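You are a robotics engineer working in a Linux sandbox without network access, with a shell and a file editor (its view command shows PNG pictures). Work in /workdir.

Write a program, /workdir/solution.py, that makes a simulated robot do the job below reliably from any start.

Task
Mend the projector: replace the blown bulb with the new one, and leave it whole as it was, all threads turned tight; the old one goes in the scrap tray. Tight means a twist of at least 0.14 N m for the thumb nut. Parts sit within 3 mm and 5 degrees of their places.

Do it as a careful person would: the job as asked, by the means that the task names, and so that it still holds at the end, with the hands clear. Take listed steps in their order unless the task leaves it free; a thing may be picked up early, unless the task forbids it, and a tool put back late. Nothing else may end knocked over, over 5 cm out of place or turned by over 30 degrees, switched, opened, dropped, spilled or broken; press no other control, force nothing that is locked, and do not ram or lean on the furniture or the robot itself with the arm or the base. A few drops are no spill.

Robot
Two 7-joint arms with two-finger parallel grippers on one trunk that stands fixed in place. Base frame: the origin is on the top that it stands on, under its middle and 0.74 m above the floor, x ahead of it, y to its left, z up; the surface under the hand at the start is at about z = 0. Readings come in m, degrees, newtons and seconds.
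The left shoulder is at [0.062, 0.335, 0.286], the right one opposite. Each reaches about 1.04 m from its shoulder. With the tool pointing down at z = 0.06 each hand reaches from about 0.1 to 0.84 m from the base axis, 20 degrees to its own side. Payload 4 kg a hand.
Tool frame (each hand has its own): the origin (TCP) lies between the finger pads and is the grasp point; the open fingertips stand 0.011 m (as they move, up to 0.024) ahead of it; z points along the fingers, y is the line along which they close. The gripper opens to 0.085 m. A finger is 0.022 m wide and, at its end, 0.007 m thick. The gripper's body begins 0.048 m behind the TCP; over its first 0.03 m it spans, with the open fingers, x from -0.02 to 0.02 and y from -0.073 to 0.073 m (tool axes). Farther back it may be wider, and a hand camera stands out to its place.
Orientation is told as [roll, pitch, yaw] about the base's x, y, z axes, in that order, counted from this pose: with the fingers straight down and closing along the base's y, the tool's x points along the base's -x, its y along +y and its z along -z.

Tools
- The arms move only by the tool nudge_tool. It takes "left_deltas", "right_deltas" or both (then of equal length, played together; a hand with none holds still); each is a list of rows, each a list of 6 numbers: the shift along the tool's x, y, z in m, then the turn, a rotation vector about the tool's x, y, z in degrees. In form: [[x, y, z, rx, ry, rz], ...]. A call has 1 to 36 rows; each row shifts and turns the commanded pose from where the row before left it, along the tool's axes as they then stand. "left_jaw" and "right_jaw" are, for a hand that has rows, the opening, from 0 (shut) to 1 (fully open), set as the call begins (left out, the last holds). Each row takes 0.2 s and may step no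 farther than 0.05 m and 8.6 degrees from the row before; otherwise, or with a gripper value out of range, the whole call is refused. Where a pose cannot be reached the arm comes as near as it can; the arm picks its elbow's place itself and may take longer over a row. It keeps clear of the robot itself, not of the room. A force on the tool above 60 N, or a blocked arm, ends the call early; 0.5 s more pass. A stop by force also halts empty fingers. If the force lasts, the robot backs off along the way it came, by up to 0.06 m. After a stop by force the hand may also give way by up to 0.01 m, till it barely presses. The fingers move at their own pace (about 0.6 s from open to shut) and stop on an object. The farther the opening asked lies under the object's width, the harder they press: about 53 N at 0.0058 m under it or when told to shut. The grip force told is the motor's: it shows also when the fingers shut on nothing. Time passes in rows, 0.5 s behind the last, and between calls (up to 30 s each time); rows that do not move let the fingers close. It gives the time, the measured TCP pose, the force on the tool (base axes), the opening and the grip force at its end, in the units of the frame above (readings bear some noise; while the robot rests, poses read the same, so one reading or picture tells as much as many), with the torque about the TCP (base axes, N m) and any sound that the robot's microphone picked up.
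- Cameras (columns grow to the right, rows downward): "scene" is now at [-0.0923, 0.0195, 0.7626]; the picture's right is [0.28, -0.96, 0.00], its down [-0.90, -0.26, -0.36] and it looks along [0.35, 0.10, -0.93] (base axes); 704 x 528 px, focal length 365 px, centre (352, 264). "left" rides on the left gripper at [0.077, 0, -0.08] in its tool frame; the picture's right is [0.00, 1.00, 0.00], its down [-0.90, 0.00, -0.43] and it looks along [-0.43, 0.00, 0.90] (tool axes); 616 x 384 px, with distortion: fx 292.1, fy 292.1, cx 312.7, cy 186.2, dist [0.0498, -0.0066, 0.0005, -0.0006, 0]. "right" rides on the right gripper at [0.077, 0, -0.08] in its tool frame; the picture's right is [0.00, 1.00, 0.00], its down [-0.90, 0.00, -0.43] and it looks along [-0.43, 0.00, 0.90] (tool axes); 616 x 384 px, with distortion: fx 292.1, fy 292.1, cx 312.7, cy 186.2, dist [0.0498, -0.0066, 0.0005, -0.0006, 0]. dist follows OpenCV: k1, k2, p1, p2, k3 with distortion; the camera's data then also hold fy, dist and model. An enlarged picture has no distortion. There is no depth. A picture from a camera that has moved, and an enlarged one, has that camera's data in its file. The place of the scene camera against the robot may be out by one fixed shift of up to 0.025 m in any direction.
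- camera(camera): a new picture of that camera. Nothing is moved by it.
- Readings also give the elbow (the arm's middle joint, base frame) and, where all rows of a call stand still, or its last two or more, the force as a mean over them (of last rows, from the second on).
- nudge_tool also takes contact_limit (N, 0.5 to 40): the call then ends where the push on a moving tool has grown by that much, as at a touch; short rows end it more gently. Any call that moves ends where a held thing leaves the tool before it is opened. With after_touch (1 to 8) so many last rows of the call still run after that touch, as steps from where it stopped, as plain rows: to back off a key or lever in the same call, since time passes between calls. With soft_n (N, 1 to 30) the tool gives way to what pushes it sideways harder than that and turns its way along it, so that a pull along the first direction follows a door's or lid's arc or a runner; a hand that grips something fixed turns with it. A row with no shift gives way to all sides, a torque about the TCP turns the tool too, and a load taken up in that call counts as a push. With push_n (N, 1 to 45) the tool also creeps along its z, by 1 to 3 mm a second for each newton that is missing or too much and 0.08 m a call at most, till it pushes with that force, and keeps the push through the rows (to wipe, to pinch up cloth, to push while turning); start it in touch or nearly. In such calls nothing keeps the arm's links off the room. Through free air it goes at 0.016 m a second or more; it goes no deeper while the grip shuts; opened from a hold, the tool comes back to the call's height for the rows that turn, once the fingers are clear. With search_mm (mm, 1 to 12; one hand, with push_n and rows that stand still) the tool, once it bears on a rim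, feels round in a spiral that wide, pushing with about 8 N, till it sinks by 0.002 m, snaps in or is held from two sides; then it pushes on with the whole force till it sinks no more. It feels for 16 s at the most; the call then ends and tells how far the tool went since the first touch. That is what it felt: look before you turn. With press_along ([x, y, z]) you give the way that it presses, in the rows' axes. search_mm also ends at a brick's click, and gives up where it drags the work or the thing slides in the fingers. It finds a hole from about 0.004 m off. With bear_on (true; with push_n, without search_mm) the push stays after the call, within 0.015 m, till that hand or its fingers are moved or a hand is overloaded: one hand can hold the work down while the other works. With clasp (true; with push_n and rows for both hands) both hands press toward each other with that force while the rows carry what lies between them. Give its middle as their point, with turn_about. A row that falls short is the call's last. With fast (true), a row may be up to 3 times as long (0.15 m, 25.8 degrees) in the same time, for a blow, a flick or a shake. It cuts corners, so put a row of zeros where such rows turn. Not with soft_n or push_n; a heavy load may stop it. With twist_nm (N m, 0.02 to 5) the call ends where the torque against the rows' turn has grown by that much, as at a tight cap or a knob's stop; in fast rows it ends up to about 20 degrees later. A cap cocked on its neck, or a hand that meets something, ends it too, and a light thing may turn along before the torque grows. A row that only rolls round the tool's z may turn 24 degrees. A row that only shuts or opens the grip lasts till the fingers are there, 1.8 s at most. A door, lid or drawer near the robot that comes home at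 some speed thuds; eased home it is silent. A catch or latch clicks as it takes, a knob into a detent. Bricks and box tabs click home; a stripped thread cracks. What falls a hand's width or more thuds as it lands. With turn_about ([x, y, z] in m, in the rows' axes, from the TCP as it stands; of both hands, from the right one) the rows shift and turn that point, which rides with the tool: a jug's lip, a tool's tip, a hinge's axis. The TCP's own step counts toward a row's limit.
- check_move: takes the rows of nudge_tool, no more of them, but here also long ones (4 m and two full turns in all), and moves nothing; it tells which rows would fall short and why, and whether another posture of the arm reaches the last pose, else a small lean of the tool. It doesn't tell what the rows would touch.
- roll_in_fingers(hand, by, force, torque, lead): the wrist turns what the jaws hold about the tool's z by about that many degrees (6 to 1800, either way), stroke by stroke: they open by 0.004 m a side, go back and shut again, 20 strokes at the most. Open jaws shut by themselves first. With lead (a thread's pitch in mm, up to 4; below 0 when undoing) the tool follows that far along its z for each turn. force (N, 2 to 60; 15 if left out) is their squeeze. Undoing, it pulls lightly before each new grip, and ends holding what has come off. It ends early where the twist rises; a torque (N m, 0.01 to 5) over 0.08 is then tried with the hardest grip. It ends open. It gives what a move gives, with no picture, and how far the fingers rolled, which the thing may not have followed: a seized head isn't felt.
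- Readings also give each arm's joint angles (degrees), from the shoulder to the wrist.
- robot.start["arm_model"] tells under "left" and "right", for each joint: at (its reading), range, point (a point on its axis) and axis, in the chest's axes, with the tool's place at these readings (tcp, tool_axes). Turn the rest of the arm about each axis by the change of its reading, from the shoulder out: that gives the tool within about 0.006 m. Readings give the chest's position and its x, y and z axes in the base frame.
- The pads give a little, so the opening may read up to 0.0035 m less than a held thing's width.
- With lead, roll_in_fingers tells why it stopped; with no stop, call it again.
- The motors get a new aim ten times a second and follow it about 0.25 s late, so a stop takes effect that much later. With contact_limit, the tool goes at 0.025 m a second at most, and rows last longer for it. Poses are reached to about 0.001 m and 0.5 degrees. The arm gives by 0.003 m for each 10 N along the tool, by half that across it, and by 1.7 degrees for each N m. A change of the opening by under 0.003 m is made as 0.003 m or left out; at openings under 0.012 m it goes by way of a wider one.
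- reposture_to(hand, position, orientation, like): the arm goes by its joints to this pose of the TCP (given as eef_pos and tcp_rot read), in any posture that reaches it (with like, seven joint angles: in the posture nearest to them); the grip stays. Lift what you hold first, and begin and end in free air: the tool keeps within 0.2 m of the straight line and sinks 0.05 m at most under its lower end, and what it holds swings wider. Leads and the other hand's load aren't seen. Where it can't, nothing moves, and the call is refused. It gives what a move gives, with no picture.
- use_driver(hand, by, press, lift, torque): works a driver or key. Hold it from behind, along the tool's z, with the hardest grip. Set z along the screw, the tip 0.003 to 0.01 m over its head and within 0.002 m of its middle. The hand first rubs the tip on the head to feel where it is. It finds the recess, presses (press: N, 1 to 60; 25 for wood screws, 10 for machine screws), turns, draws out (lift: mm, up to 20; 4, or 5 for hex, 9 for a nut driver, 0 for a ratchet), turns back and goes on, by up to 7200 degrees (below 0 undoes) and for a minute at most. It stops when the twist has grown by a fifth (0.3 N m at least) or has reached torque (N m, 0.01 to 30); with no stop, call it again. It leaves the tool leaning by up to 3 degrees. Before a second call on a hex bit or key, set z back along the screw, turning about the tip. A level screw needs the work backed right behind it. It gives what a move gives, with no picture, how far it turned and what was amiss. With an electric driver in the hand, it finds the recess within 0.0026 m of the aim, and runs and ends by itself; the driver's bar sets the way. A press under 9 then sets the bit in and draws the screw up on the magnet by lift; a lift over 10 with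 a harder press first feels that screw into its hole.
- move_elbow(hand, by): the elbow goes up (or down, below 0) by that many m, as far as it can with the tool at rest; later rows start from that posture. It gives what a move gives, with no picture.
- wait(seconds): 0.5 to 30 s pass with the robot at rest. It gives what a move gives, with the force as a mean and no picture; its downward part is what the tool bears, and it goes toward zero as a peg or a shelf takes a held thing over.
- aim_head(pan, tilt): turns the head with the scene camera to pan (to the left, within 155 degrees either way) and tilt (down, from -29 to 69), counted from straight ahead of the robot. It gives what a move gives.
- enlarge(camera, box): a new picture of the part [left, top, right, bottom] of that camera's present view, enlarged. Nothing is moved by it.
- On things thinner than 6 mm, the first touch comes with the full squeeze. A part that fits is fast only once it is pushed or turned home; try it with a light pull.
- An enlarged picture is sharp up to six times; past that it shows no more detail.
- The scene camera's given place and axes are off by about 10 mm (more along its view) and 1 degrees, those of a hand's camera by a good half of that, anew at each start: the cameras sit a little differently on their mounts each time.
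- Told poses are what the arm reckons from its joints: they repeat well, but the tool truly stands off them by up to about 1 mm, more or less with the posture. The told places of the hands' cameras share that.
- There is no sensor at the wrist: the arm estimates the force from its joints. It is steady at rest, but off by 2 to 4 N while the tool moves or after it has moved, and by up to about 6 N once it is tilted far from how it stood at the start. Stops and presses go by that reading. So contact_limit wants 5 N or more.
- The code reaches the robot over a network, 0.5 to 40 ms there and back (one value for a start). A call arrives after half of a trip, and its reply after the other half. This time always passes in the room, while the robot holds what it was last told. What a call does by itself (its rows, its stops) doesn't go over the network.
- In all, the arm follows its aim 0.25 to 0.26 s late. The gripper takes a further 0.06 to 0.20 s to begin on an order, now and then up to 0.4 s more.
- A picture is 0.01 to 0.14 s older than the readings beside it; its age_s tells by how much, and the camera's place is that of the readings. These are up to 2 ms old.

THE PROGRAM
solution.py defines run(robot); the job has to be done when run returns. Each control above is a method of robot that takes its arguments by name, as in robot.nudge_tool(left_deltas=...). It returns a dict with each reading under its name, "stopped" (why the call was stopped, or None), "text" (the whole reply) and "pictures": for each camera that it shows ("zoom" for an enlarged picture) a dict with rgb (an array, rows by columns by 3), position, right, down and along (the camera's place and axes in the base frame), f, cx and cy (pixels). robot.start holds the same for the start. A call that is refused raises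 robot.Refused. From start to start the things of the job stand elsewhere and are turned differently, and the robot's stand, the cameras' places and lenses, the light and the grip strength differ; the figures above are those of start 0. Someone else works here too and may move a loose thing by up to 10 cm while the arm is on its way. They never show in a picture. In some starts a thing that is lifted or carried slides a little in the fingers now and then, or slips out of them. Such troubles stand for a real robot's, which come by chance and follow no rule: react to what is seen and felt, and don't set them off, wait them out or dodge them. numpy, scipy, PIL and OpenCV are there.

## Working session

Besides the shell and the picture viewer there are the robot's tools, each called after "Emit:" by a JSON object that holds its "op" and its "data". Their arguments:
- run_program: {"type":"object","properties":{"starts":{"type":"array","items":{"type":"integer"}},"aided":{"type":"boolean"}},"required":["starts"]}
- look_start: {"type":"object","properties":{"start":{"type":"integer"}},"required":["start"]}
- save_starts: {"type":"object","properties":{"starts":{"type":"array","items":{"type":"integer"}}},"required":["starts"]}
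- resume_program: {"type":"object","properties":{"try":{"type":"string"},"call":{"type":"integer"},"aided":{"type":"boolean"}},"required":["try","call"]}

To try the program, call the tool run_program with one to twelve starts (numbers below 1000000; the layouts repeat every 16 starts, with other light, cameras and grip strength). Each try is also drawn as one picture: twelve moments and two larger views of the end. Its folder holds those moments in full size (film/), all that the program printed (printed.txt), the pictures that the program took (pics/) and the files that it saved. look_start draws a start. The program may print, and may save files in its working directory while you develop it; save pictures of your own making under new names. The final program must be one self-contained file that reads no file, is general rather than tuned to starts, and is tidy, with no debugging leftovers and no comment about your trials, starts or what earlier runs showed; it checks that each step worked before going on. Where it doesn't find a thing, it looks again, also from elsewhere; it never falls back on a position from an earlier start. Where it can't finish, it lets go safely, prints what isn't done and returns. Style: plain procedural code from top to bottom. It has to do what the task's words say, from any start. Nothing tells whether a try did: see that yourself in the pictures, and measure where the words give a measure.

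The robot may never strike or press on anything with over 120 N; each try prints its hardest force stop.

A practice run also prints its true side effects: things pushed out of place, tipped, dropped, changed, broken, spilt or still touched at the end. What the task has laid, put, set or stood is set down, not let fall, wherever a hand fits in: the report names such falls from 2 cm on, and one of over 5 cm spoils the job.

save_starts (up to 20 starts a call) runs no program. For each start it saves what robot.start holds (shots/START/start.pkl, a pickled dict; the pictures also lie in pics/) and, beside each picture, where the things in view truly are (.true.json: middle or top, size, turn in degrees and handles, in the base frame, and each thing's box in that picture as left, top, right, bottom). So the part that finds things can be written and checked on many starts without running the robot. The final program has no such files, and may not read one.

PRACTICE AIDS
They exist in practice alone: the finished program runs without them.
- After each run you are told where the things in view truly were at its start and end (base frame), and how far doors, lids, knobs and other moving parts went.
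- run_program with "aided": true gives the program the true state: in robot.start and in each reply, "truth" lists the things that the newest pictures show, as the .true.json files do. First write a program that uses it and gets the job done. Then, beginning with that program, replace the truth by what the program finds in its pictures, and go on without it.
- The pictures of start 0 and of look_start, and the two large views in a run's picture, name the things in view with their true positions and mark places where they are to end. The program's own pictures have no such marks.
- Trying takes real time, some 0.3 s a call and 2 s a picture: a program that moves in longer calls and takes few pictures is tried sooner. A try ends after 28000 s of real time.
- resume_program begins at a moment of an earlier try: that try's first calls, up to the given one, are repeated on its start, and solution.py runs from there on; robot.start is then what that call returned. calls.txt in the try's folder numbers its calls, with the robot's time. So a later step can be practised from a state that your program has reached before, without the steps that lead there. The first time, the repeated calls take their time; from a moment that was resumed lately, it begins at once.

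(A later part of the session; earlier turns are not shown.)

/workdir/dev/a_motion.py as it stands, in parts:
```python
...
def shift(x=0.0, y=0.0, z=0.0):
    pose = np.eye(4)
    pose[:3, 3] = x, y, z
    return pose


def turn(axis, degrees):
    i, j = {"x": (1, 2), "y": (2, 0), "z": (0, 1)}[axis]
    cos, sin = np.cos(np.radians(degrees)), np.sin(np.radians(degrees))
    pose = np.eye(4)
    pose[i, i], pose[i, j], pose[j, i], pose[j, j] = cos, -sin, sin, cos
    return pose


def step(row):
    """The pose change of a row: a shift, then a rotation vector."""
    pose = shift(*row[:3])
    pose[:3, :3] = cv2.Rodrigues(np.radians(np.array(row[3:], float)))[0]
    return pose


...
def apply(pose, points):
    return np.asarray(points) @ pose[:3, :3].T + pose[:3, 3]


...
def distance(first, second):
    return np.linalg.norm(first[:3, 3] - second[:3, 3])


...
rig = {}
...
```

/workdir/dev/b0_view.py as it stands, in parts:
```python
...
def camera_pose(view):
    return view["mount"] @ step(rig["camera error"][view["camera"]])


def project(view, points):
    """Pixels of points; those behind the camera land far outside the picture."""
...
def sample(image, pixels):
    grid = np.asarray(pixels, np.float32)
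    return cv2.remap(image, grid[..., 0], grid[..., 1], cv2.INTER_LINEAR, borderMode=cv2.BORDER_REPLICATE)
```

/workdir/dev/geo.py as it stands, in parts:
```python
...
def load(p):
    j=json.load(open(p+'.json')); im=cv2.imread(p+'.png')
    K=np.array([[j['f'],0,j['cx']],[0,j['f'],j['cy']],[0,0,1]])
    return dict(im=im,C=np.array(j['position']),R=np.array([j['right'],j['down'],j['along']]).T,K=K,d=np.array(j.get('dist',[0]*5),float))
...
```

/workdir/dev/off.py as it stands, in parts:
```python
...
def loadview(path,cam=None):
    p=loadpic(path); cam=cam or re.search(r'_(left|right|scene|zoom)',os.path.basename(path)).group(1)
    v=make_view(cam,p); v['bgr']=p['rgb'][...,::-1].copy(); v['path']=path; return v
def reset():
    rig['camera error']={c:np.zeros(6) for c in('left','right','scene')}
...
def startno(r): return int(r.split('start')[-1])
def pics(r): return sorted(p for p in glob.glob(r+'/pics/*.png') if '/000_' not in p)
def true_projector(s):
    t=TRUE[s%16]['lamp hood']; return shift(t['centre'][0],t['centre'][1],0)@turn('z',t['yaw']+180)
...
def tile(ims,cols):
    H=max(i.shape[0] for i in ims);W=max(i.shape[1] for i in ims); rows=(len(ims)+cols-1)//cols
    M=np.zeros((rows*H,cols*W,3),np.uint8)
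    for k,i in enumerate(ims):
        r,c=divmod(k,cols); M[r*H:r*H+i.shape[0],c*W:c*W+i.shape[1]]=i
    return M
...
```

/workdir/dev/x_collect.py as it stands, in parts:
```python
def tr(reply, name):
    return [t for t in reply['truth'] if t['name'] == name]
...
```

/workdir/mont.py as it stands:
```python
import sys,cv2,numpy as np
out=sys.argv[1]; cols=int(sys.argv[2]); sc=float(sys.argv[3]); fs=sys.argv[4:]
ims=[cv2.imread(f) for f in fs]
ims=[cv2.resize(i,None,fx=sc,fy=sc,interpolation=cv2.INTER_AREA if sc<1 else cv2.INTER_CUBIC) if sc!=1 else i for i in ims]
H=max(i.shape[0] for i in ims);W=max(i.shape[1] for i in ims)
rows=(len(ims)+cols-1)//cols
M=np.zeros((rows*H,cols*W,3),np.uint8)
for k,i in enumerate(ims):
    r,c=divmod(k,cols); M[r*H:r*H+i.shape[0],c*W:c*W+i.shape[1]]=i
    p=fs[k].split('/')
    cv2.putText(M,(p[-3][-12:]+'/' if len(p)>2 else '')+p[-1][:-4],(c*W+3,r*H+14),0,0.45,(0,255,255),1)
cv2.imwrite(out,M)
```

View /workdir/pics/m1.png

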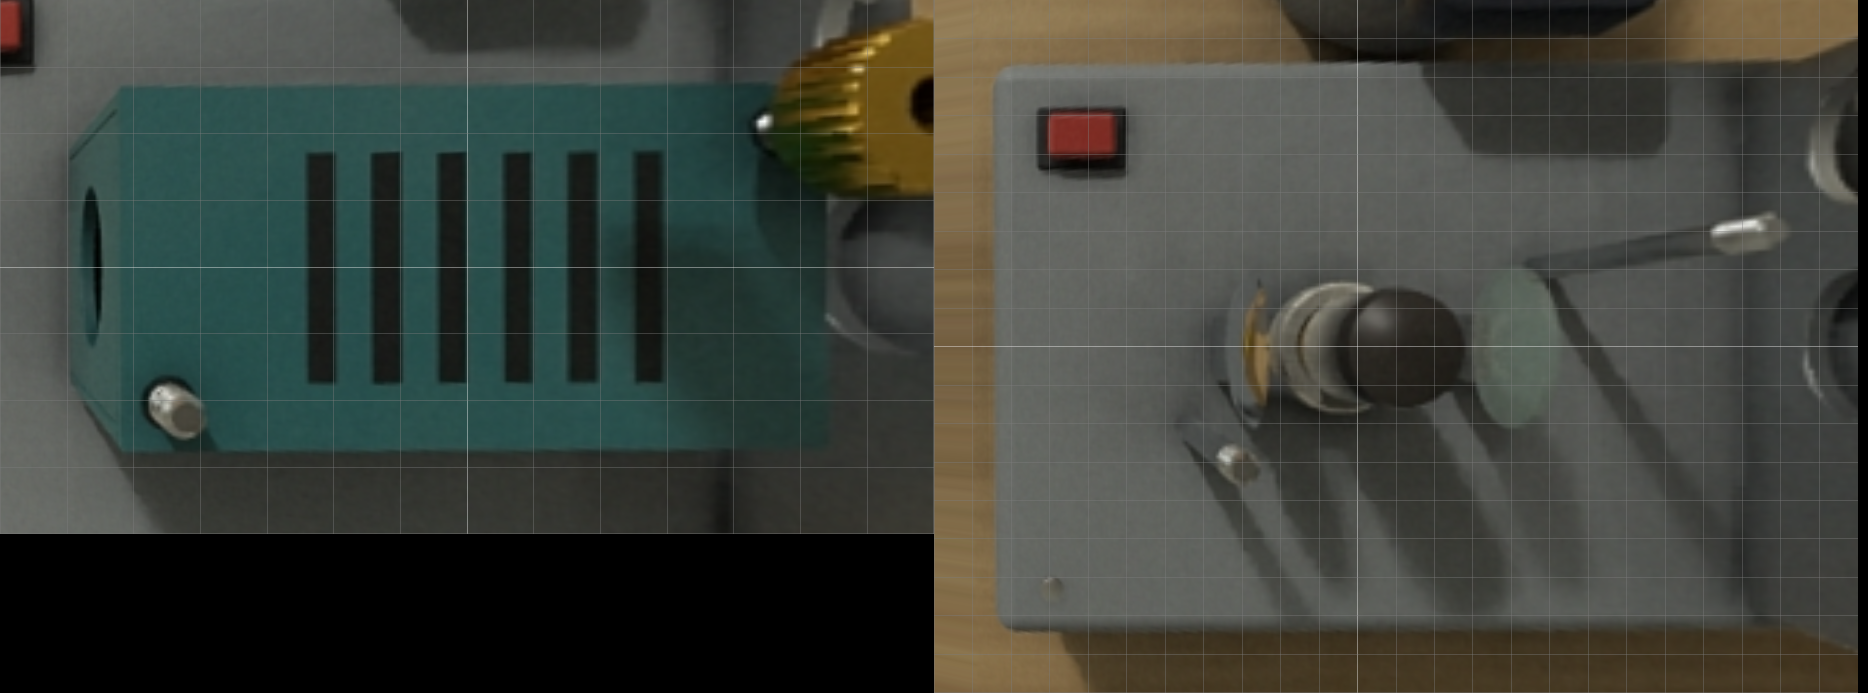

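```bash
cd /workdir; cat > dev/b1_fit.py <<'E'
def box(x, y, z):
    return np.array(list(itertools.product(x, y, z)), float)


def turned(profile, x=0.0, y=0.0):
    """The points of a round part about a vertical axis, from pairs of radius and height."""
    angles = np.linspace(0, 2 * np.pi, 24, endpoint=False)
    return np.array([(x + r * np.cos(a), y + r * np.sin(a), z) for r, z in profile for a in angles])


def outline(view, points, spacing=3.0):
    """Points along the outline of a convex part in a picture, with their outward directions there."""
    pixels = project(view, points)
    hull = cv2.convexHull(pixels.astype(np.float32), returnPoints=False).ravel()
    sides = pixels[np.roll(hull, -1)] - pixels[hull]
    lengths = np.linalg.norm(sides, axis=1) + 1e-9
    ends = np.cumsum(lengths)
    count = int(np.clip(ends[-1] / spacing, 12, 120))
    along = (np.arange(count) + 0.5) * ends[-1] / count
    side = np.searchsorted(ends, along)
    share = ((ends[side] - along) / lengths[side])[:, None]
    spots = points[hull[side]] * share + points[np.roll(hull, -1)[side]] * (1 - share)
    normals = sides[side][:, ::-1] * [1, -1] / lengths[side, None]
    return spots, normals


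def inside(view, pixels, margin=2):
    return ((pixels > margin) & (pixels < np.array(view["size"]) - 1 - margin)).all(axis=-1)


def find_edges(view, parts, pose, reach):
    """Seek each part's edge across its outline, within reach (m).

    Returns the model points, their directions, where along these the edges were found,
    and how many points were tried."""
    found, tried = [], 0
    depth = distance(camera_pose(view), pose @ shift(*parts[0][0].mean(axis=0)))
    span = float(np.clip(reach * view["focal"] / depth, 2.5, 30))
    offsets = np.arange(-np.ceil(span) - 1.5, np.ceil(span) + 2, 0.5)
    for points, colour, contrast in parts:
        spots, normals = outline(view, apply(pose, points))
        pixels = project(view, spots)
        profiles = sample(view[colour], pixels[:, None] + offsets[:, None] * normals[:, None])
        drop = (profiles[:, :-6] - profiles[:, 6:]) / contrast
        weighted = np.minimum(drop, 1 + 0.2 * drop) * (1 - 0.4 * (offsets[3:-3] / span) ** 2)
        peaks = (drop[:, 1:-1] >= drop[:, :-2]) & (drop[:, 1:-1] > drop[:, 2:])
        best = np.argmax(weighted[:, 1:-1] * peaks, axis=1) + 1
        rows = np.arange(len(best))
        before, top, after = drop[rows, best - 1], drop[rows, best], drop[rows, best + 1]
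        good = peaks[rows, best - 1] & (top > 1) & inside(view, pixels)
        at = offsets[3:-3][best] + 0.25 * (after - before) / np.maximum(2 * top - before - after, 1e-6)
        level = (pixels * normals).sum(axis=1) + at
        found.append(np.c_[apply(np.linalg.inv(pose), spots), normals, level][good])
        tried += inside(view, pixels).sum()
    found = np.concatenate(found)
    return found[:, :3], found[:, 3:5], found[:, 5], tried


def misses(view, edges, pose):
    spots, normals, levels, _ = edges
    return (project(view, apply(pose, spots)) * normals).sum(axis=1) - levels if len(spots) else levels


E
cat > dev/t2.py <<'E'
for f in ('a_motion','b0_view','b1_fit','off'): exec(open(f'/workdir/dev/{f}.py').read())
import pickle
D0=dict(hl=.052,hw=.027,sc=.0015,sp=.0096,sw=.0021,sl=.017,sz=.148,nr=.011,nz=.163,hr=.0039,nu=.045,nv=.02,su=-.072,sv=.054,sa=.0085,sb=.005,swz=.086)
def model(d):
    P=[(box((-d['hl'],d['hl']),(-d['hw'],d['hw']),(.078,.148)),'teal',.2)]
    for i in range(6):
        u=d['sc']+(i-2.5)*d['sp']; P.append((box((u-d['sw'],u+d['sw']),(-d['sl'],d['sl']),(d['sz'],)),'teal',-.12))
    for s in(1,-1):
        P.append((turned([(d['nr'],.148),(d['nr'],d['nz'])],s*d['nu'],s*d['nv']),'brass',.2))
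        P.append((turned([(d['hr'],d['nz'])],s*d['nu'],s*d['nv']),'light',-.2))
    P.append((box((d['su']-d['sa'],d['su']+d['sa']),(d['sv']-d['sb'],d['sv']+d['sb']),(.082,d['swz'])),'red',.25))
    return P
def calib(views,T,P):
    cam=views[0]['camera']; x=np.zeros(9)
    for reach in(.009,.006,.003,.0015,.001):
        pose=T@step([x[6],x[7],0,0,0,x[8]]); rig['camera error'][cam]=x[:6].copy()
        E=[find_edges(v,P,pose,reach) for v in views]
        def res(x):
            rig['camera error'][cam]=x[:6].copy(); pose=T@step([x[6],x[7],0,0,0,x[8]])
            return np.r_[np.concatenate([misses(v,e,pose) for v,e in zip(views,E)]),x[:6]/[.005,.005,.005,.6,.6,.6]]
        r=least_squares(res,x,loss='soft_l1' if reach>.005 else 'cauchy',f_scale=max(.5,reach*300),x_scale=[.001]*3+[.3]*3+[.001,.001,.5]); x=r.x; f=res(x)
    return x,(np.abs(f)<1).sum()/sum(e[3] for e in E),np.median(np.abs(f))
if __name__=='__main__':
  out={}; ims=[]
  for r in RUNS:
    ps=pics(r)[3:8]
    if len(ps)<5: continue
    reset(); V=[loadview(p) for p in ps]; T=true_projector(startno(r)); P=model(D0)
    x,q,med=calib(V,T,P); out[r]=(V[0]['camera'],x)
    print(r[-8:],x*[1e3,1e3,1e3,1,1,1,1e3,1e3,1],round(q,2),round(med,2))
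    pose=T@step([x[6],x[7],0,0,0,x[8]]); v=V[startno(r)%3]
    im=cv2.resize(v['bgr'],None,fx=2,fy=2)
    for pts,_,_ in P:
        for u in project(v,outline(v,apply(pose,pts))[0]): cv2.circle(im,tuple(int(round(a*2+.5)) for a in u),1,(255,0,255),-1)
    ims.append(im[130:560,320:950])
  pickle.dump(out,open('dev/cal.pkl','wb')); cv2.imwrite('pics/m1.png',tile(ims[:9],3))
E
time python3 dev/t2.py
```

```text
2_start1 [-24.4105   2.022  -11.3124  -0.9609   7.9967 -17.0301   0.54     1.0348  19.374 ] 0.62 0.54
_start12 [ 5.0138 -7.3956  2.3046 -0.6099 -0.6033 -0.094   0.4309  0.5515 -0.2637] 0.64 0.53
2_start3 [ 3.3981 -4.1711 -2.3208 -0.3583 -0.2067 -0.056  -0.2017  1.146   0.4832] 0.59 0.58
_start16 [ 6.1407 -1.886  -8.2012  0.4406 -0.3676 -0.1567 -0.1084 -0.5804 -0.2122] 0.62 0.54
_start18 [ 0.1502 -1.7455  3.4042 -0.9132 -0.0532  0.0037 -0.2351  5.3788 -1.1312] 0.3 0.53
_start20 [-1.3764 -4.0188 -8.9319 -0.0615 -0.095  -0.0261  0.1781  0.2783  0.1595] 0.59 0.56
_start21 [-4.4462 -0.664  10.4013  0.1919 -0.0718 -0.0261 -0.3434 -0.5069  0.0194] 0.55 0.71
_start22 [-0.4829 -5.0318 -5.0058 -0.325   0.235   0.0775 -0.4388 -0.3894  0.1657] 0.65 0.49
_start23 [ 3.47    3.5366  6.983  -0.2378 -0.0379 -0.0145 -1.0931 -0.2172  0.1971] 0.52 0.66
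_start25 [ 1.127  -1.1255  6.7023  0.1584  0.5389 -0.0789  1.3734 -0.0314 -0.2348] 0.55 0.72
_start26 [ 0.1797  3.1642 -0.3963  0.0446 -0.5096 -0.0348  0.1721 -0.4722  0.3006] 0.6 0.62
_start27 [-0.2524  0.1376  1.6644  0.0111  0.7632  0.0694  3.2779 -0.1744 -0.4195] 0.33 0.52
_start29 [ 2.0536 -4.078  -1.2783 -0.4257  0.4062  0.0225  1.6753 -0.157  -0.6565] 0.53 0.6
_start30 [-2.2357  0.7629 -9.3471 -0.5941  0.5084  0.0266 -0.3355 -0.1532  0.0783] 0.61 0.56
_start31 [-4.4766 -5.8575  2.298  -1.5061  0.3949  0.1156  0.3505  2.6026  0.0562] 0.29 0.53
real	0m6.195s
user	0m11.344s
sys	0m0.107s
```

View /workdir/pics/m1.png

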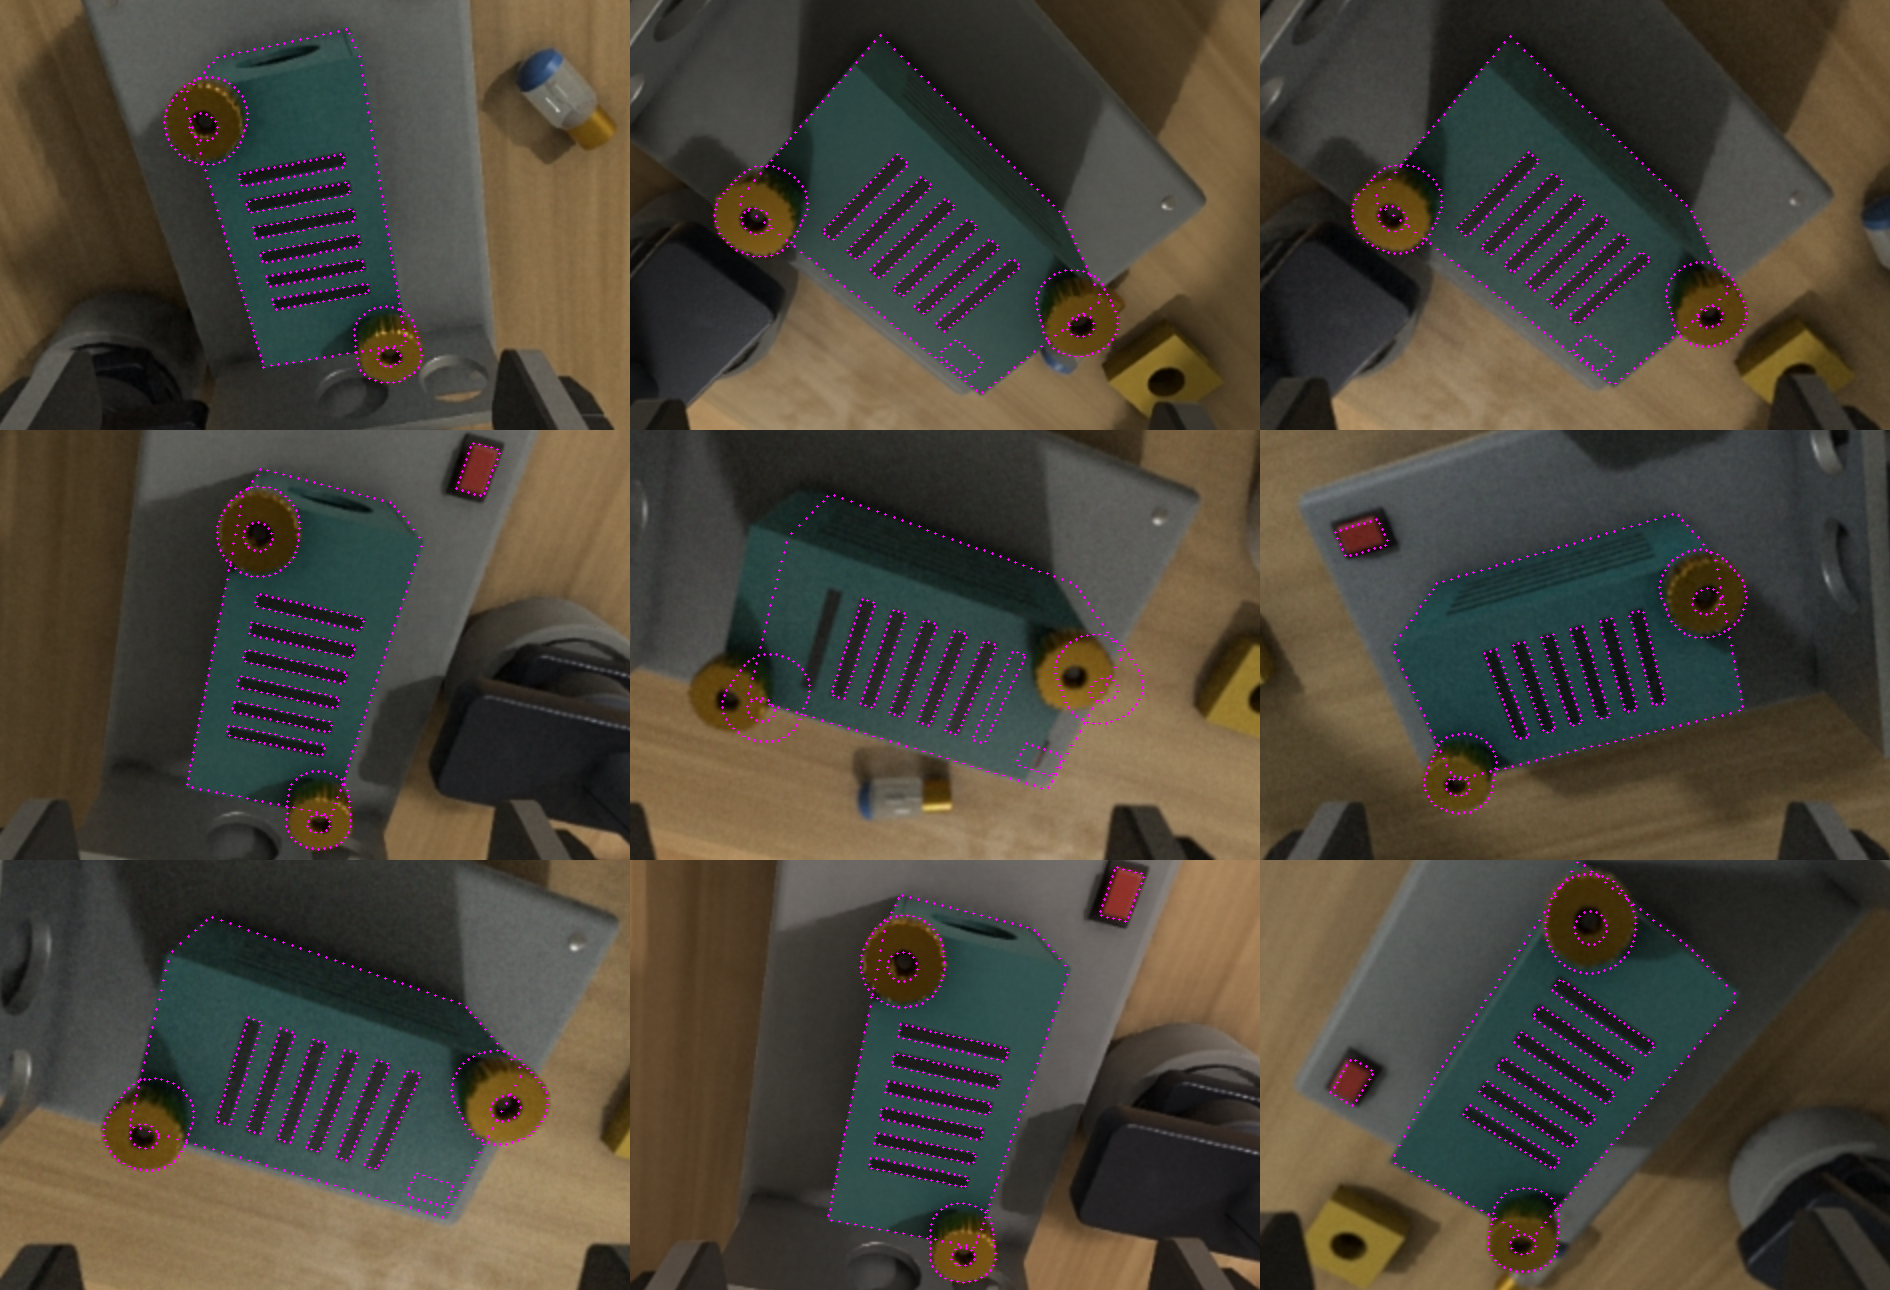

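```bash
cd /workdir; cat > dev/t2.py <<'E'
for f in ('a_motion','b0_view','b1_fit','off'): exec(open(f'/workdir/dev/{f}.py').read())
import pickle
D0=dict(hl=.052,hw=.027,sc=.0015,sp=.0096,sw=.0021,sl=.017,sz=.148,nr=.011,nz=.163,hr=.0039,nu=.045,nv=.02,su=-.072,sv=.054,sa=.0085,sb=.005,swz=.086)
def model(d):
    P=[(box((-d['hl'],d['hl']),(-d['hw'],d['hw']),(.078,.148)),'teal',.2)]
    for i in range(6):
        u=d['sc']+(i-2.5)*d['sp']; P.append((box((u-d['sw'],u+d['sw']),(-d['sl'],d['sl']),(d['sz'],)),'teal',-.12))
    for s in(1,-1):
        P.append((turned([(d['nr'],d['nz'])],s*d['nu'],s*d['nv']),'brass',.2))
        P.append((turned([(d['hr'],d['nz'])],s*d['nu'],s*d['nv']),'light',-.2))
    P.append((box((d['su']-d['sa'],d['su']+d['sa']),(d['sv']-d['sb'],d['sv']+d['sb']),(.082,d['swz'])),'red',.25))
    return P
def calib(views,T,P):
    cam=views[0]['camera']; x=np.zeros(9)
    for reach in(.018,.012,.006,.003,.0015,.001):
        pose=T@step([x[6],x[7],0,0,0,x[8]]); rig['camera error'][cam]=x[:6].copy()
        E=[find_edges(v,P if reach<.005 else P[:1],pose,reach) for v in views]
        def res(x):
            rig['camera error'][cam]=x[:6].copy(); pose=T@step([x[6],x[7],0,0,0,x[8]])
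            m=np.concatenate([misses(v,e,pose) for v,e in zip(views,E)]); s=max(.5,reach*300)
            return np.r_[np.sign(m)*np.sqrt(np.log1p((m/s)**2)),x[:6]/[.006,.006,.006,.6,.6,.6],x[8]/.05]
        r=least_squares(res,x,x_scale=[.001]*3+[.3]*3+[.001,.001,.5]); x=r.x; res(x)
    pose=T@step([x[6],x[7],0,0,0,x[8]]); f=np.concatenate([misses(v,e,pose) for v,e in zip(views,E)])
    return x,(np.abs(f)<1).sum()/sum(e[3] for e in E),np.median(np.abs(f))
if __name__=='__main__':
  data=[]
  for r in RUNS:
    ps=pics(r)[3:8]
    if len(ps)==5: data.append((r,[loadview(p) for p in ps],true_projector(startno(r))))
  d=dict(D0)
  for it in range(4):
    P=model(d); out={}; obs=[]
    for r,V,T in data:
        reset(); x,q,med=calib(V,T,P); out[r]=(V[0]['camera'],x)
        if it in(0,3): print(r[-8:],(x*[1e3,1e3,1e3,1,1,1,1e3,1e3,1]).round(2),round(q,2),round(med,2))
        pose=T@step([x[6],x[7],0,0,0,x[8]])
        for v in V:
            for k,part in enumerate(P):
                e=find_edges(v,[part],pose,.0015)
                if len(e[0]):
                    # barycentric weights for parameter derivatives
                    A=np.c_[part[0],np.ones(len(part[0]))]; Wt=np.c_[e[0],np.ones(len(e[0]))]@np.linalg.pinv(A,rcond=1e-9)
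                    obs.append((v,x[:6].copy(),pose,k,Wt,e))
    keys=list(d)
    def res(y):
        Q=model(dict(zip(keys,y))); o=[]
        for v,c,pose,k,Wt,e in obs:
            rig['camera error'][v['camera']]=c; o.append(misses(v,(Wt@Q[k][0],e[1],e[2],0),pose))
        return np.concatenate(o)
    y0=np.array([d[k] for k in keys]); f0=res(y0); J=np.array([(res(y0+1e-4*np.eye(len(keys))[i])-f0)/1e-4 for i in range(len(keys))]).T
    y=least_squares(lambda dy:f0+J@dy,np.zeros(len(keys)),loss='cauchy',f_scale=.5,x_scale=.001).x+y0
    d=dict(zip(keys,y)); print({k:round(float(v)*1e3,2) for k,v in d.items()})
  pickle.dump(out,open('dev/cal.pkl','wb'))
E
time python3 dev/t2.py
```

```text
2_start1 [  3.48  -0.96 -12.65  -0.88  -0.47   0.19   0.72   0.85   0.01] 0.65 0.56
_start12 [ 4.31 -6.74  2.64 -0.46 -0.42 -0.25  0.4   0.51 -0.  ] 0.66 0.54
2_start3 [ 3.77 -3.88 -2.2  -0.31 -0.34  0.34 -0.22  1.1   0.  ] 0.62 0.6
_start16 [ 5.43 -1.58 -8.    0.51 -0.2  -0.29 -0.07 -0.62 -0.  ] 0.65 0.54
_start18 [ 9.82 -2.04  1.85 -0.54  0.28 -0.61 -0.19 -0.3  -0.  ] 0.57 0.67
_start20 [-1.77 -3.55 -8.44  0.04 -0.02  0.15  0.19  0.19  0.  ] 0.62 0.57
_start21 [-4.42  0.17 10.55  0.4  -0.09  0.04 -0.35 -0.56  0.  ] 0.58 0.68
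_start22 [-0.61 -4.83 -4.78 -0.29  0.25  0.19 -0.43 -0.44  0.  ] 0.68 0.49
_start23 [ 3.79  4.32  7.57 -0.05 -0.15  0.24 -1.08 -0.22  0.  ] 0.54 0.71
_start25 [ 0.84 -0.95  6.78  0.2   0.64 -0.3   1.37 -0.04 -0.  ] 0.58 0.7
_start26 [ 0.43  3.21 -0.33  0.04 -0.6   0.26  0.17 -0.57  0.  ] 0.63 0.6
_start27 [ 6.34 -4.01 -0.63 -0.2   0.27 -0.39 -0.32 -0.07 -0.  ] 0.65 0.55
_start29 [ 1.4  -3.81 -1.24 -0.35  0.61 -0.55  1.68 -0.19 -0.01] 0.56 0.61
_start30 [-2.11  1.31 -8.92 -0.47  0.46  0.14 -0.34 -0.19  0.  ] 0.63 0.51
_start31 [ 6.46  0.91  4.23 -0.18  0.26 -0.06  0.49 -0.25 -0.  ] 0.65 0.56
{'hl': 52.07, 'hw': 27.11, 'sc': 1.48, 'sp': 9.69, 'sw': 1.69, 'sl': 16.37, 'sz': 148.43, 'nr': 10.58, 'nz': 162.25, 'hr': 3.35, 'nu': 45.36, 'nv': 20.16, 'su': -71.98, 'sv': 54.26, 'sa': 9.2, 'sb': 6.29, 'swz': 82.4}
{'hl': 52.04, 'hw': 27.11, 'sc': 1.47, 'sp': 9.68, 'sw': 1.66, 'sl': 16.36, 'sz': 148.44, 'nr': 10.5, 'nz': 162.3, 'hr': 3.32, 'nu': 45.38, 'nv': 20.17, 'su': -72.01, 'sv': 54.22, 'sa': 9.21, 'sb': 6.4, 'swz': 82.0}
{'hl': 52.01, 'hw': 27.09, 'sc': 1.47, 'sp': 9.68, 'sw': 1.65, 'sl': 16.35, 'sz': 148.42, 'nr': 10.48, 'nz': 162.31, 'hr': 3.31, 'nu': 45.36, 'nv': 20.17, 'su': -72.0, 'sv': 54.19, 'sa': 9.2, 'sb': 6.41, 'swz': 81.93}
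2_start1 [  3.56  -1.09 -12.39  -0.89  -0.51   0.23   0.78   0.86   0.01] 0.8 0.31
_start12 [ 3.89 -6.64  2.94 -0.43 -0.31 -0.34  0.48  0.55 -0.  ] 0.82 0.25
2_start3 [ 3.17 -2.86 -1.76 -0.06 -0.2   0.32 -0.17  1.2   0.  ] 0.8 0.31
_start16 [ 5.38 -1.3  -7.98  0.59 -0.17 -0.31 -0.03 -0.51 -0.  ] 0.81 0.27
_start18 [10.26 -1.85  2.55 -0.48  0.16 -0.59 -0.25 -0.1  -0.01] 0.79 0.31
_start20 [-1.57 -3.1  -8.43  0.14 -0.05  0.06  0.08  0.33  0.01] 0.78 0.33
_start21 [-3.55  0.2  10.98  0.45 -0.33  0.16 -0.38 -0.39  0.  ] 0.81 0.29
_start22 [-0.44 -4.29 -4.66 -0.16  0.22  0.15 -0.5  -0.29 -0.  ] 0.81 0.26
_start23 [ 3.68  3.9   8.48 -0.15 -0.14  0.29 -0.99  0.13  0.  ] 0.78 0.3
_start25 [ 1.02 -1.29  7.19  0.13  0.6  -0.33  1.39  0.03  0.01] 0.81 0.27
_start26 [ 0.09  3.5   0.03  0.15 -0.54  0.33  0.32 -0.5   0.  ] 0.78 0.36
_start27 [ 6.55 -4.37 -0.31 -0.27  0.2  -0.36 -0.28 -0.03  0.  ] 0.83 0.27
_start29 [ 3.27 -2.84 -0.71 -0.07  0.11 -0.65  1.54  0.06 -0.  ] 0.77 0.35
_start30 [-1.5   0.92 -8.97 -0.53  0.32  0.11 -0.33 -0.04  0.  ] 0.82 0.28
_start31 [ 6.67  0.98  4.32 -0.14  0.23 -0.16  0.47 -0.09 -0.  ] 0.82 0.26
{'hl': 51.99, 'hw': 27.08, 'sc': 1.47, 'sp': 9.67, 'sw': 1.65, 'sl': 16.35, 'sz': 148.41, 'nr': 10.47, 'nz': 162.3, 'hr': 3.31, 'nu': 45.34, 'nv': 20.17, 'su': -72.01, 'sv': 54.19, 'sa': 9.16, 'sb': 6.38, 'swz': 81.65}
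real	0m26.977s
user	0m45.605s
sys	0m0.325s
```

```bash
cd /workdir; cat > dev/t3.py <<'E'
for f in ('a_motion','b0_view','b1_fit','off'): exec(open(f'/workdir/dev/{f}.py').read())
import pickle
cal=pickle.load(open('dev/cal.pkl','rb'))
def st(v,P):
    px=project(v,P); px=px[inside(v,px)]
    if not len(px): return None
    return np.array([np.median(sample(v[k],px[None])) for k in('red','brass','light')])
rows={}
for r in RUNS:
    if r not in cal: continue
    s=startno(r); reset(); cam,x=cal[r]; rig['camera error'][cam]=x[:6]; T=true_projector(s); tr=TRUE[s%16]
    b=tr['new bulb']; B=shift(*b['centre'])@turn('z',b['yaw']+180)
    for i,p in enumerate(pics(r)):
        v=loadview(p)
        if v['camera']!=cam and v['camera']!='scene': continue
        # wood estimate
        m=(v['red']>.08)&(v['red']<.5)&(v['brass']>.25)&(v['brass']<.9)
        wood=np.array([np.median(v[k][m]) for k in('red','brass','light')])
        d={'wood':wood,'hood':st(v,apply(T,box((-.04,-.035,.035),(-.005,0,.005),(.148,)))),'deck':st(v,apply(T,box((-.07,-.06),(-.05,-.04,.02),(.078,))))}
        if v['camera']!='scene':
            d['nut']=st(v,apply(T,turned([(.007,.163)],.045,.02)))
            d['switch']=st(v,apply(T,[[-.072,.054,.083]]))
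            if i in(1,2,8):
                d['cap']=st(v,apply(B,[[.025,0,.004]])); d['base']=st(v,apply(B,[[-.021,0,.003]])); d['glass']=st(v,apply(B,[[.005,0,.004]]))
        for k,val in d.items():
            if val is not None: rows.setdefault((k,v['camera']=='scene'),[]).append(np.r_[val,val-wood])
for k,a in sorted(rows.items()):
    a=np.array(a); print(k,len(a))
    for q in(3,15,50,85,97): print('    ',q,np.percentile(a,q,axis=0).round(2))
E
python3 dev/t3.py
```

```text
('base', False) 18
     3 [-0.07  0.2   3.88 -0.26 -0.28 -0.81]
     15 [ 0.15  0.55  3.91 -0.04  0.1  -0.66]
     50 [ 0.28  1.29  4.03  0.09  0.85 -0.6 ]
     85 [ 0.33  1.35  4.28  0.11  0.88 -0.26]
     97 [0.36 1.38 4.67 0.11 0.89 0.23]
('cap', False) 20
     3 [-0.43 -0.49  3.56 -0.62 -0.95 -0.9 ]
     15 [-0.31 -0.46  3.87 -0.51 -0.91 -0.69]
     50 [-0.23 -0.35  4.32 -0.45 -0.81 -0.37]
     85 [-0.07 -0.09  4.51 -0.26 -0.54 -0.09]
     97 [ 0.09  0.28  4.61 -0.12 -0.19 -0.02]
('deck', False) 96
     3 [-0.51 -0.21  3.87 -0.7  -0.68 -0.79]
     15 [-0.44 -0.18  4.03 -0.63 -0.63 -0.64]
     50 [-0.01  0.02  4.51 -0.21 -0.43 -0.16]
     85 [ 0.03  0.06  4.65 -0.2  -0.41 -0.01]
     97 [ 0.13  0.68  4.73 -0.11  0.19  0.17]
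('deck', True) 15
     3 [-0.27 -0.07  4.27 -0.5  -0.54 -0.5 ]
     15 [-0.05 -0.01  4.42 -0.22 -0.44 -0.26]
     50 [-0.01  0.04  4.62 -0.21 -0.43 -0.12]
     85 [ 0.02  0.07  4.67 -0.2  -0.42 -0.04]
     97 [ 0.09  0.2   4.69 -0.12 -0.27  0.  ]
('glass', False) 19
     3 [-0.28 -0.11  4.32 -0.45 -0.56 -0.35]
     15 [-0.01  0.05  4.66 -0.19 -0.41  0.07]
     50 [ 0.01  0.07  4.76 -0.18 -0.38  0.17]
     85 [ 0.05  0.13  4.86 -0.16 -0.35  0.34]
     97 [ 0.07  0.17  5.09 -0.15 -0.31  0.42]
('hood', False) 92
     3 [-0.56 -0.27  4.02 -0.74 -0.71 -0.61]
     15 [-0.54 -0.24  4.1  -0.72 -0.7  -0.56]
     50 [-0.48 -0.2   4.19 -0.69 -0.66 -0.45]
     85 [-0.28 -0.1   4.4  -0.46 -0.56 -0.37]
     97 [-0.12  0.16  4.51 -0.32 -0.31  0.01]
('hood', True) 15
     3 [-0.51 -0.24  4.09 -0.7  -0.68 -0.6 ]
     15 [-0.5  -0.23  4.19 -0.69 -0.67 -0.56]
     50 [-0.29 -0.09  4.31 -0.49 -0.57 -0.41]
     85 [ 0.02  0.09  4.45 -0.16 -0.35 -0.29]
     97 [0.23 0.76 4.66 0.02 0.29 0.01]
('nut', False) 88
     3 [ 0.22  0.84  3.63  0.01  0.36 -1.09]
     15 [ 0.26  1.16  3.72  0.08  0.7  -0.99]
     50 [ 0.29  1.27  4.02  0.1   0.83 -0.66]
     85 [ 0.31  1.32  4.23  0.11  0.86 -0.47]
     97 [0.34 1.35 5.01 0.12 0.88 0.52]
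('switch', False) 88
     3 [-0.24 -0.1   4.04 -0.44 -0.55 -0.62]
     15 [-0.2  -0.06  4.12 -0.4  -0.52 -0.55]
     50 [ 0.9   0.59  4.23  0.69  0.14 -0.43]
     85 [ 0.95  0.65  4.52  0.75  0.18 -0.2 ]
     97 [0.99 0.68 4.62 0.77 0.21 0.01]
('wood', False) 102
     3 [0.16 0.41 4.43 0.   0.   0.  ]
     15 [0.18 0.43 4.54 0.   0.   0.  ]
     50 [0.2  0.46 4.65 0.   0.   0.  ]
     85 [0.22 0.49 4.77 0.   0.   0.  ]
     97 [0.25 0.5  4.88 0.   0.   0.  ]
('wood', True) 15
     3 [0.17 0.43 4.65 0.   0.   0.  ]
     15 [0.18 0.44 4.67 0.   0.   0.  ]
     50 [0.2  0.46 4.7  0.   0.   0.  ]
     85 [0.23 0.49 4.77 0.   0.   0.  ]
     97 [0.26 0.53 4.85 0.   0.   0.  ]
```

```bash
cd /workdir; cat > dev/t4.py <<'E'
for f in ('a_motion','b0_view','b1_fit','off'): exec(open(f'/workdir/dev/{f}.py').read())
def classes(v):
    red,brass,light=v['red'],v['brass'],v['light']
    return {'teal':(red<-.15)&(brass<.03)&(red<1.25*brass),
     'blue':(brass<-.14)&(red<-.09)&(red>=1.25*brass),
     'brass':(brass>.78)&(red<.5),'red':(red>.5)&(brass<red+.1),
     'wood':(red>.09)&(red<.36)&(brass>.25)&(brass<.72)&(brass>red)}
COL={'teal':(200,200,0),'blue':(255,0,0),'brass':(0,255,255),'red':(0,0,255),'wood':(40,80,120)}
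ims=[]
import sys
for r in [r for r in RUNS if startno(r) in map(int,sys.argv[1:])]:
    for p in pics(r)[:3]:
        v=loadview(p); im=cv2.cvtColor(cv2.cvtColor(v['bgr'],cv2.COLOR_BGR2GRAY),cv2.COLOR_GRAY2BGR)
        for k,m in classes(v).items(): im[m]=COL[k]
        ims.append(im[:, 40:660] if v['camera']=='scene' else im)
        if v['camera']=='scene': ims[-1]=ims[-1][60:444]
cv2.imwrite('pics/m1.png',tile(ims,3))
E
python3 dev/t4.py 3 16 22 27 29
```

```text
(no output)
```

View /workdir/pics/m1.png

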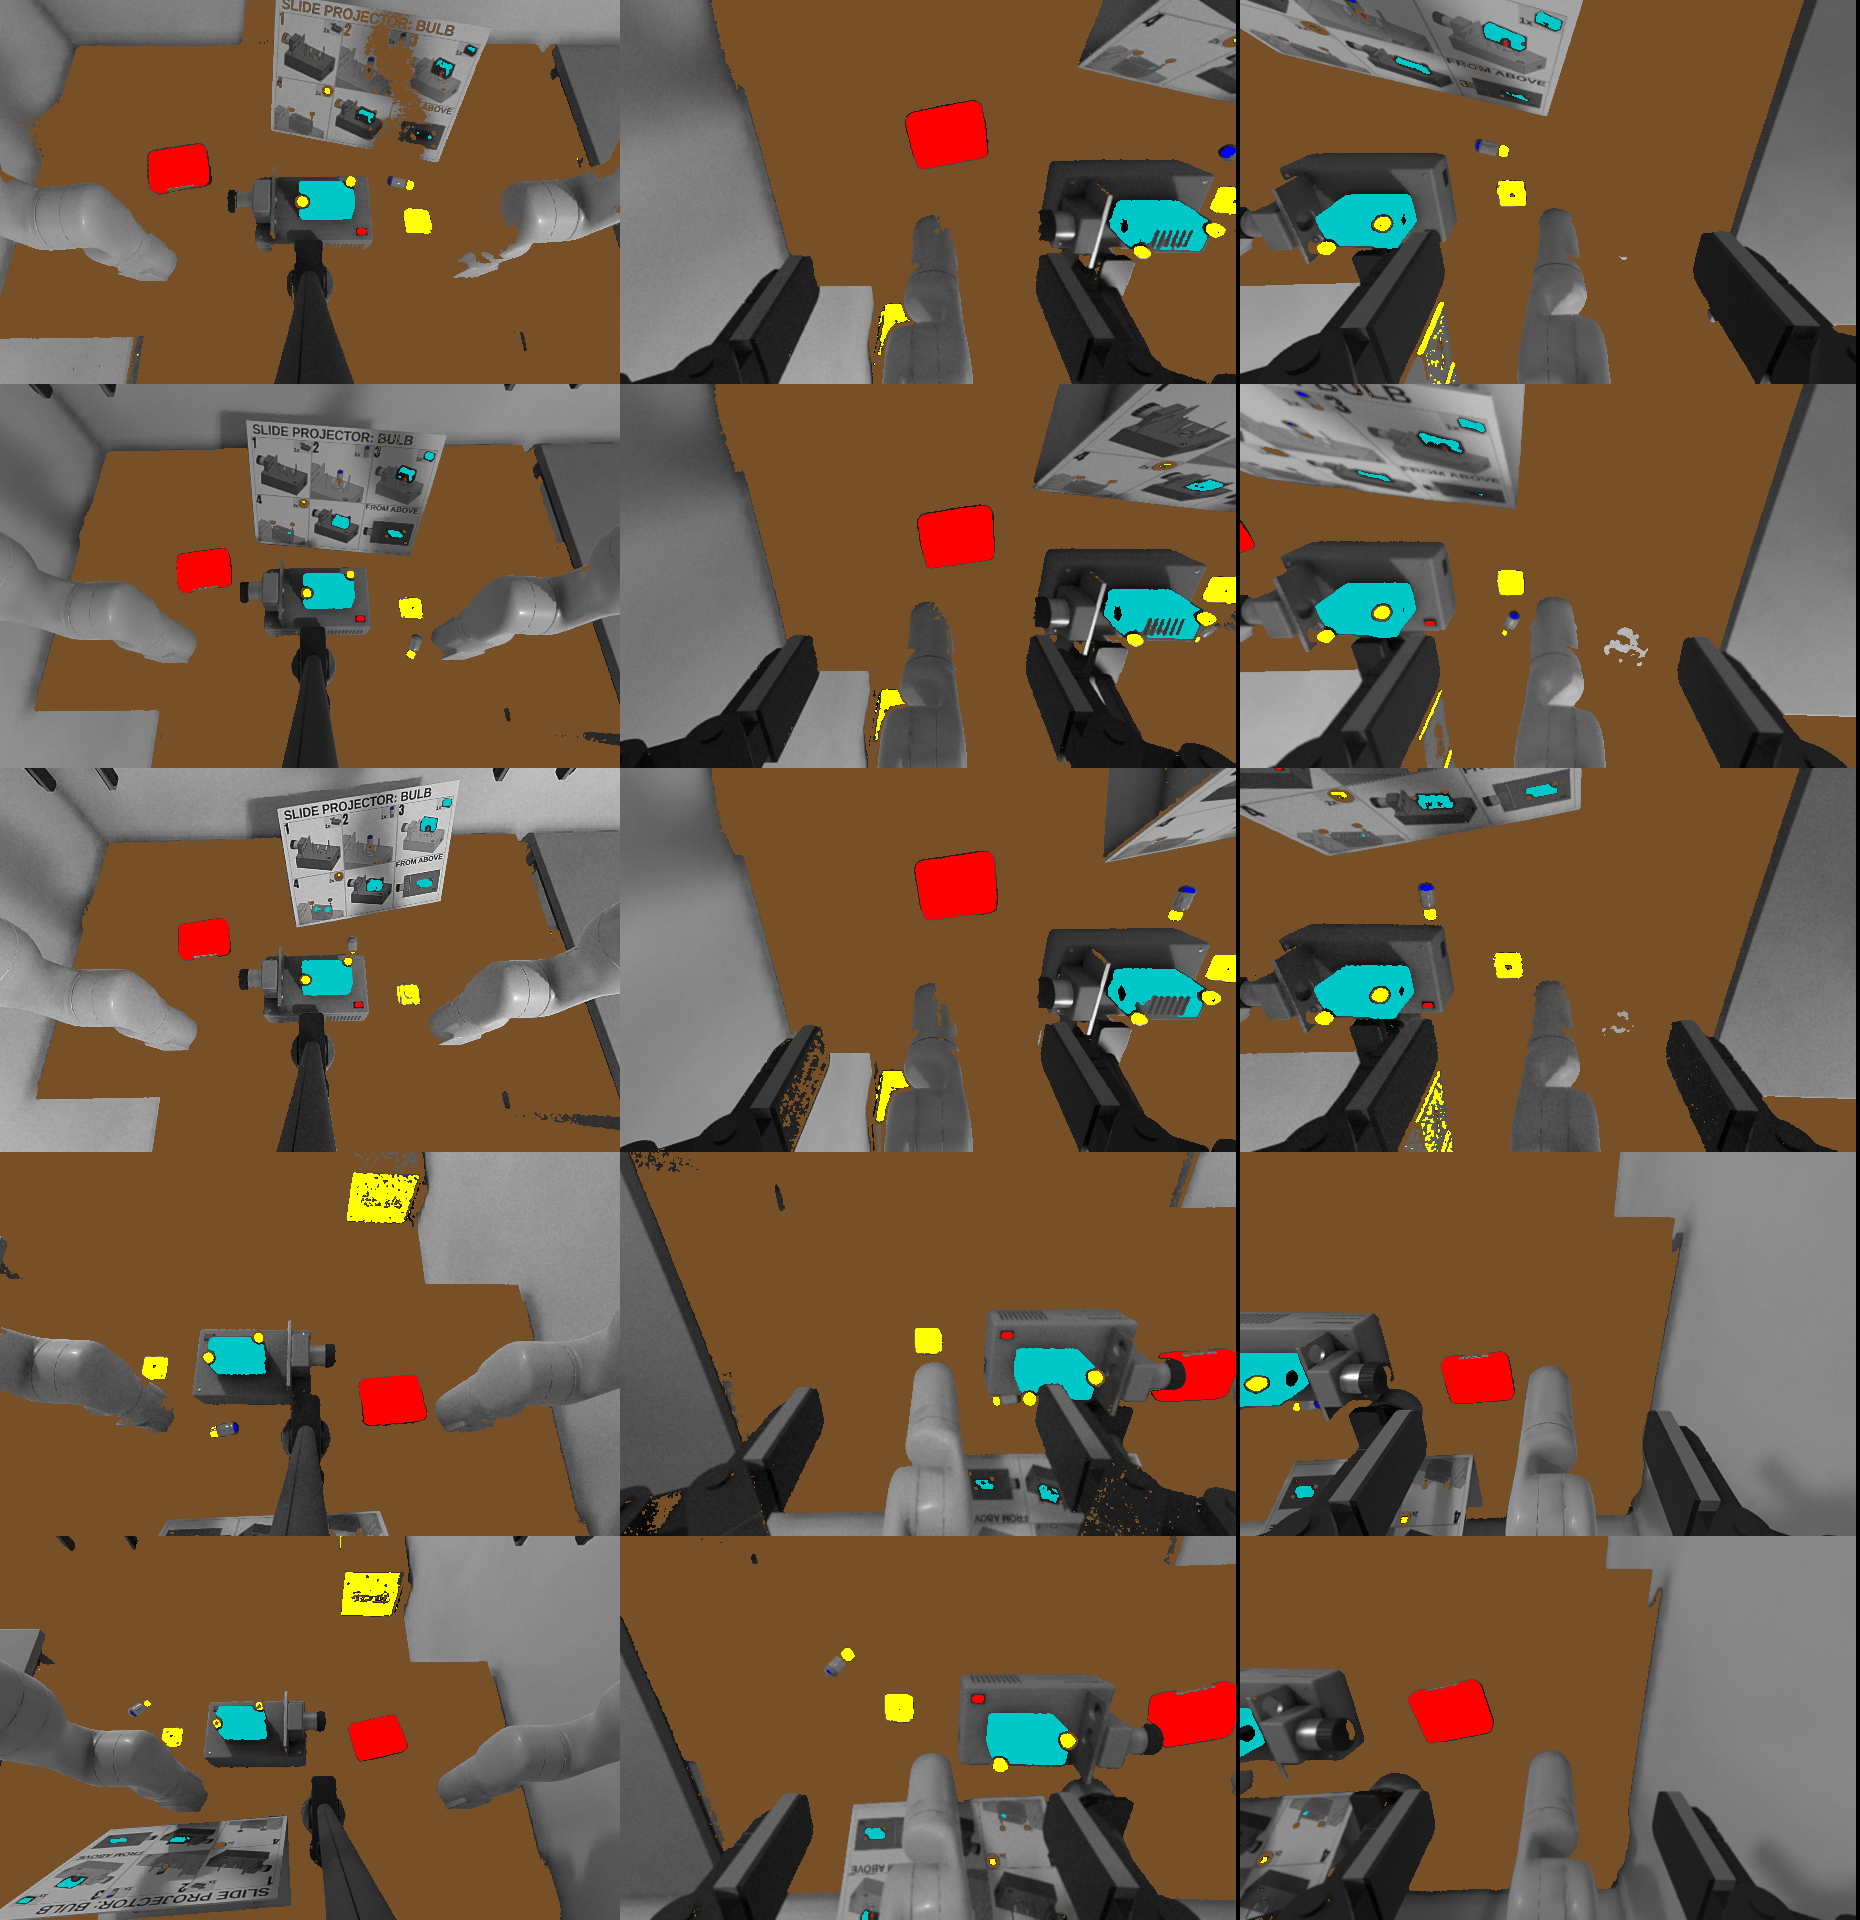

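```bash
cd /workdir; python3 mont.py pics/m1.png 3 1 runs/004_start0/pics/{023,027,031,035,038}_zoom.png runs/008_start0/pics/{113,123,126,147}_zoom.png runs/009_start0/pics/{108_zoom,167_zoom,176_zoom}.png
```

```text
(no output)
```

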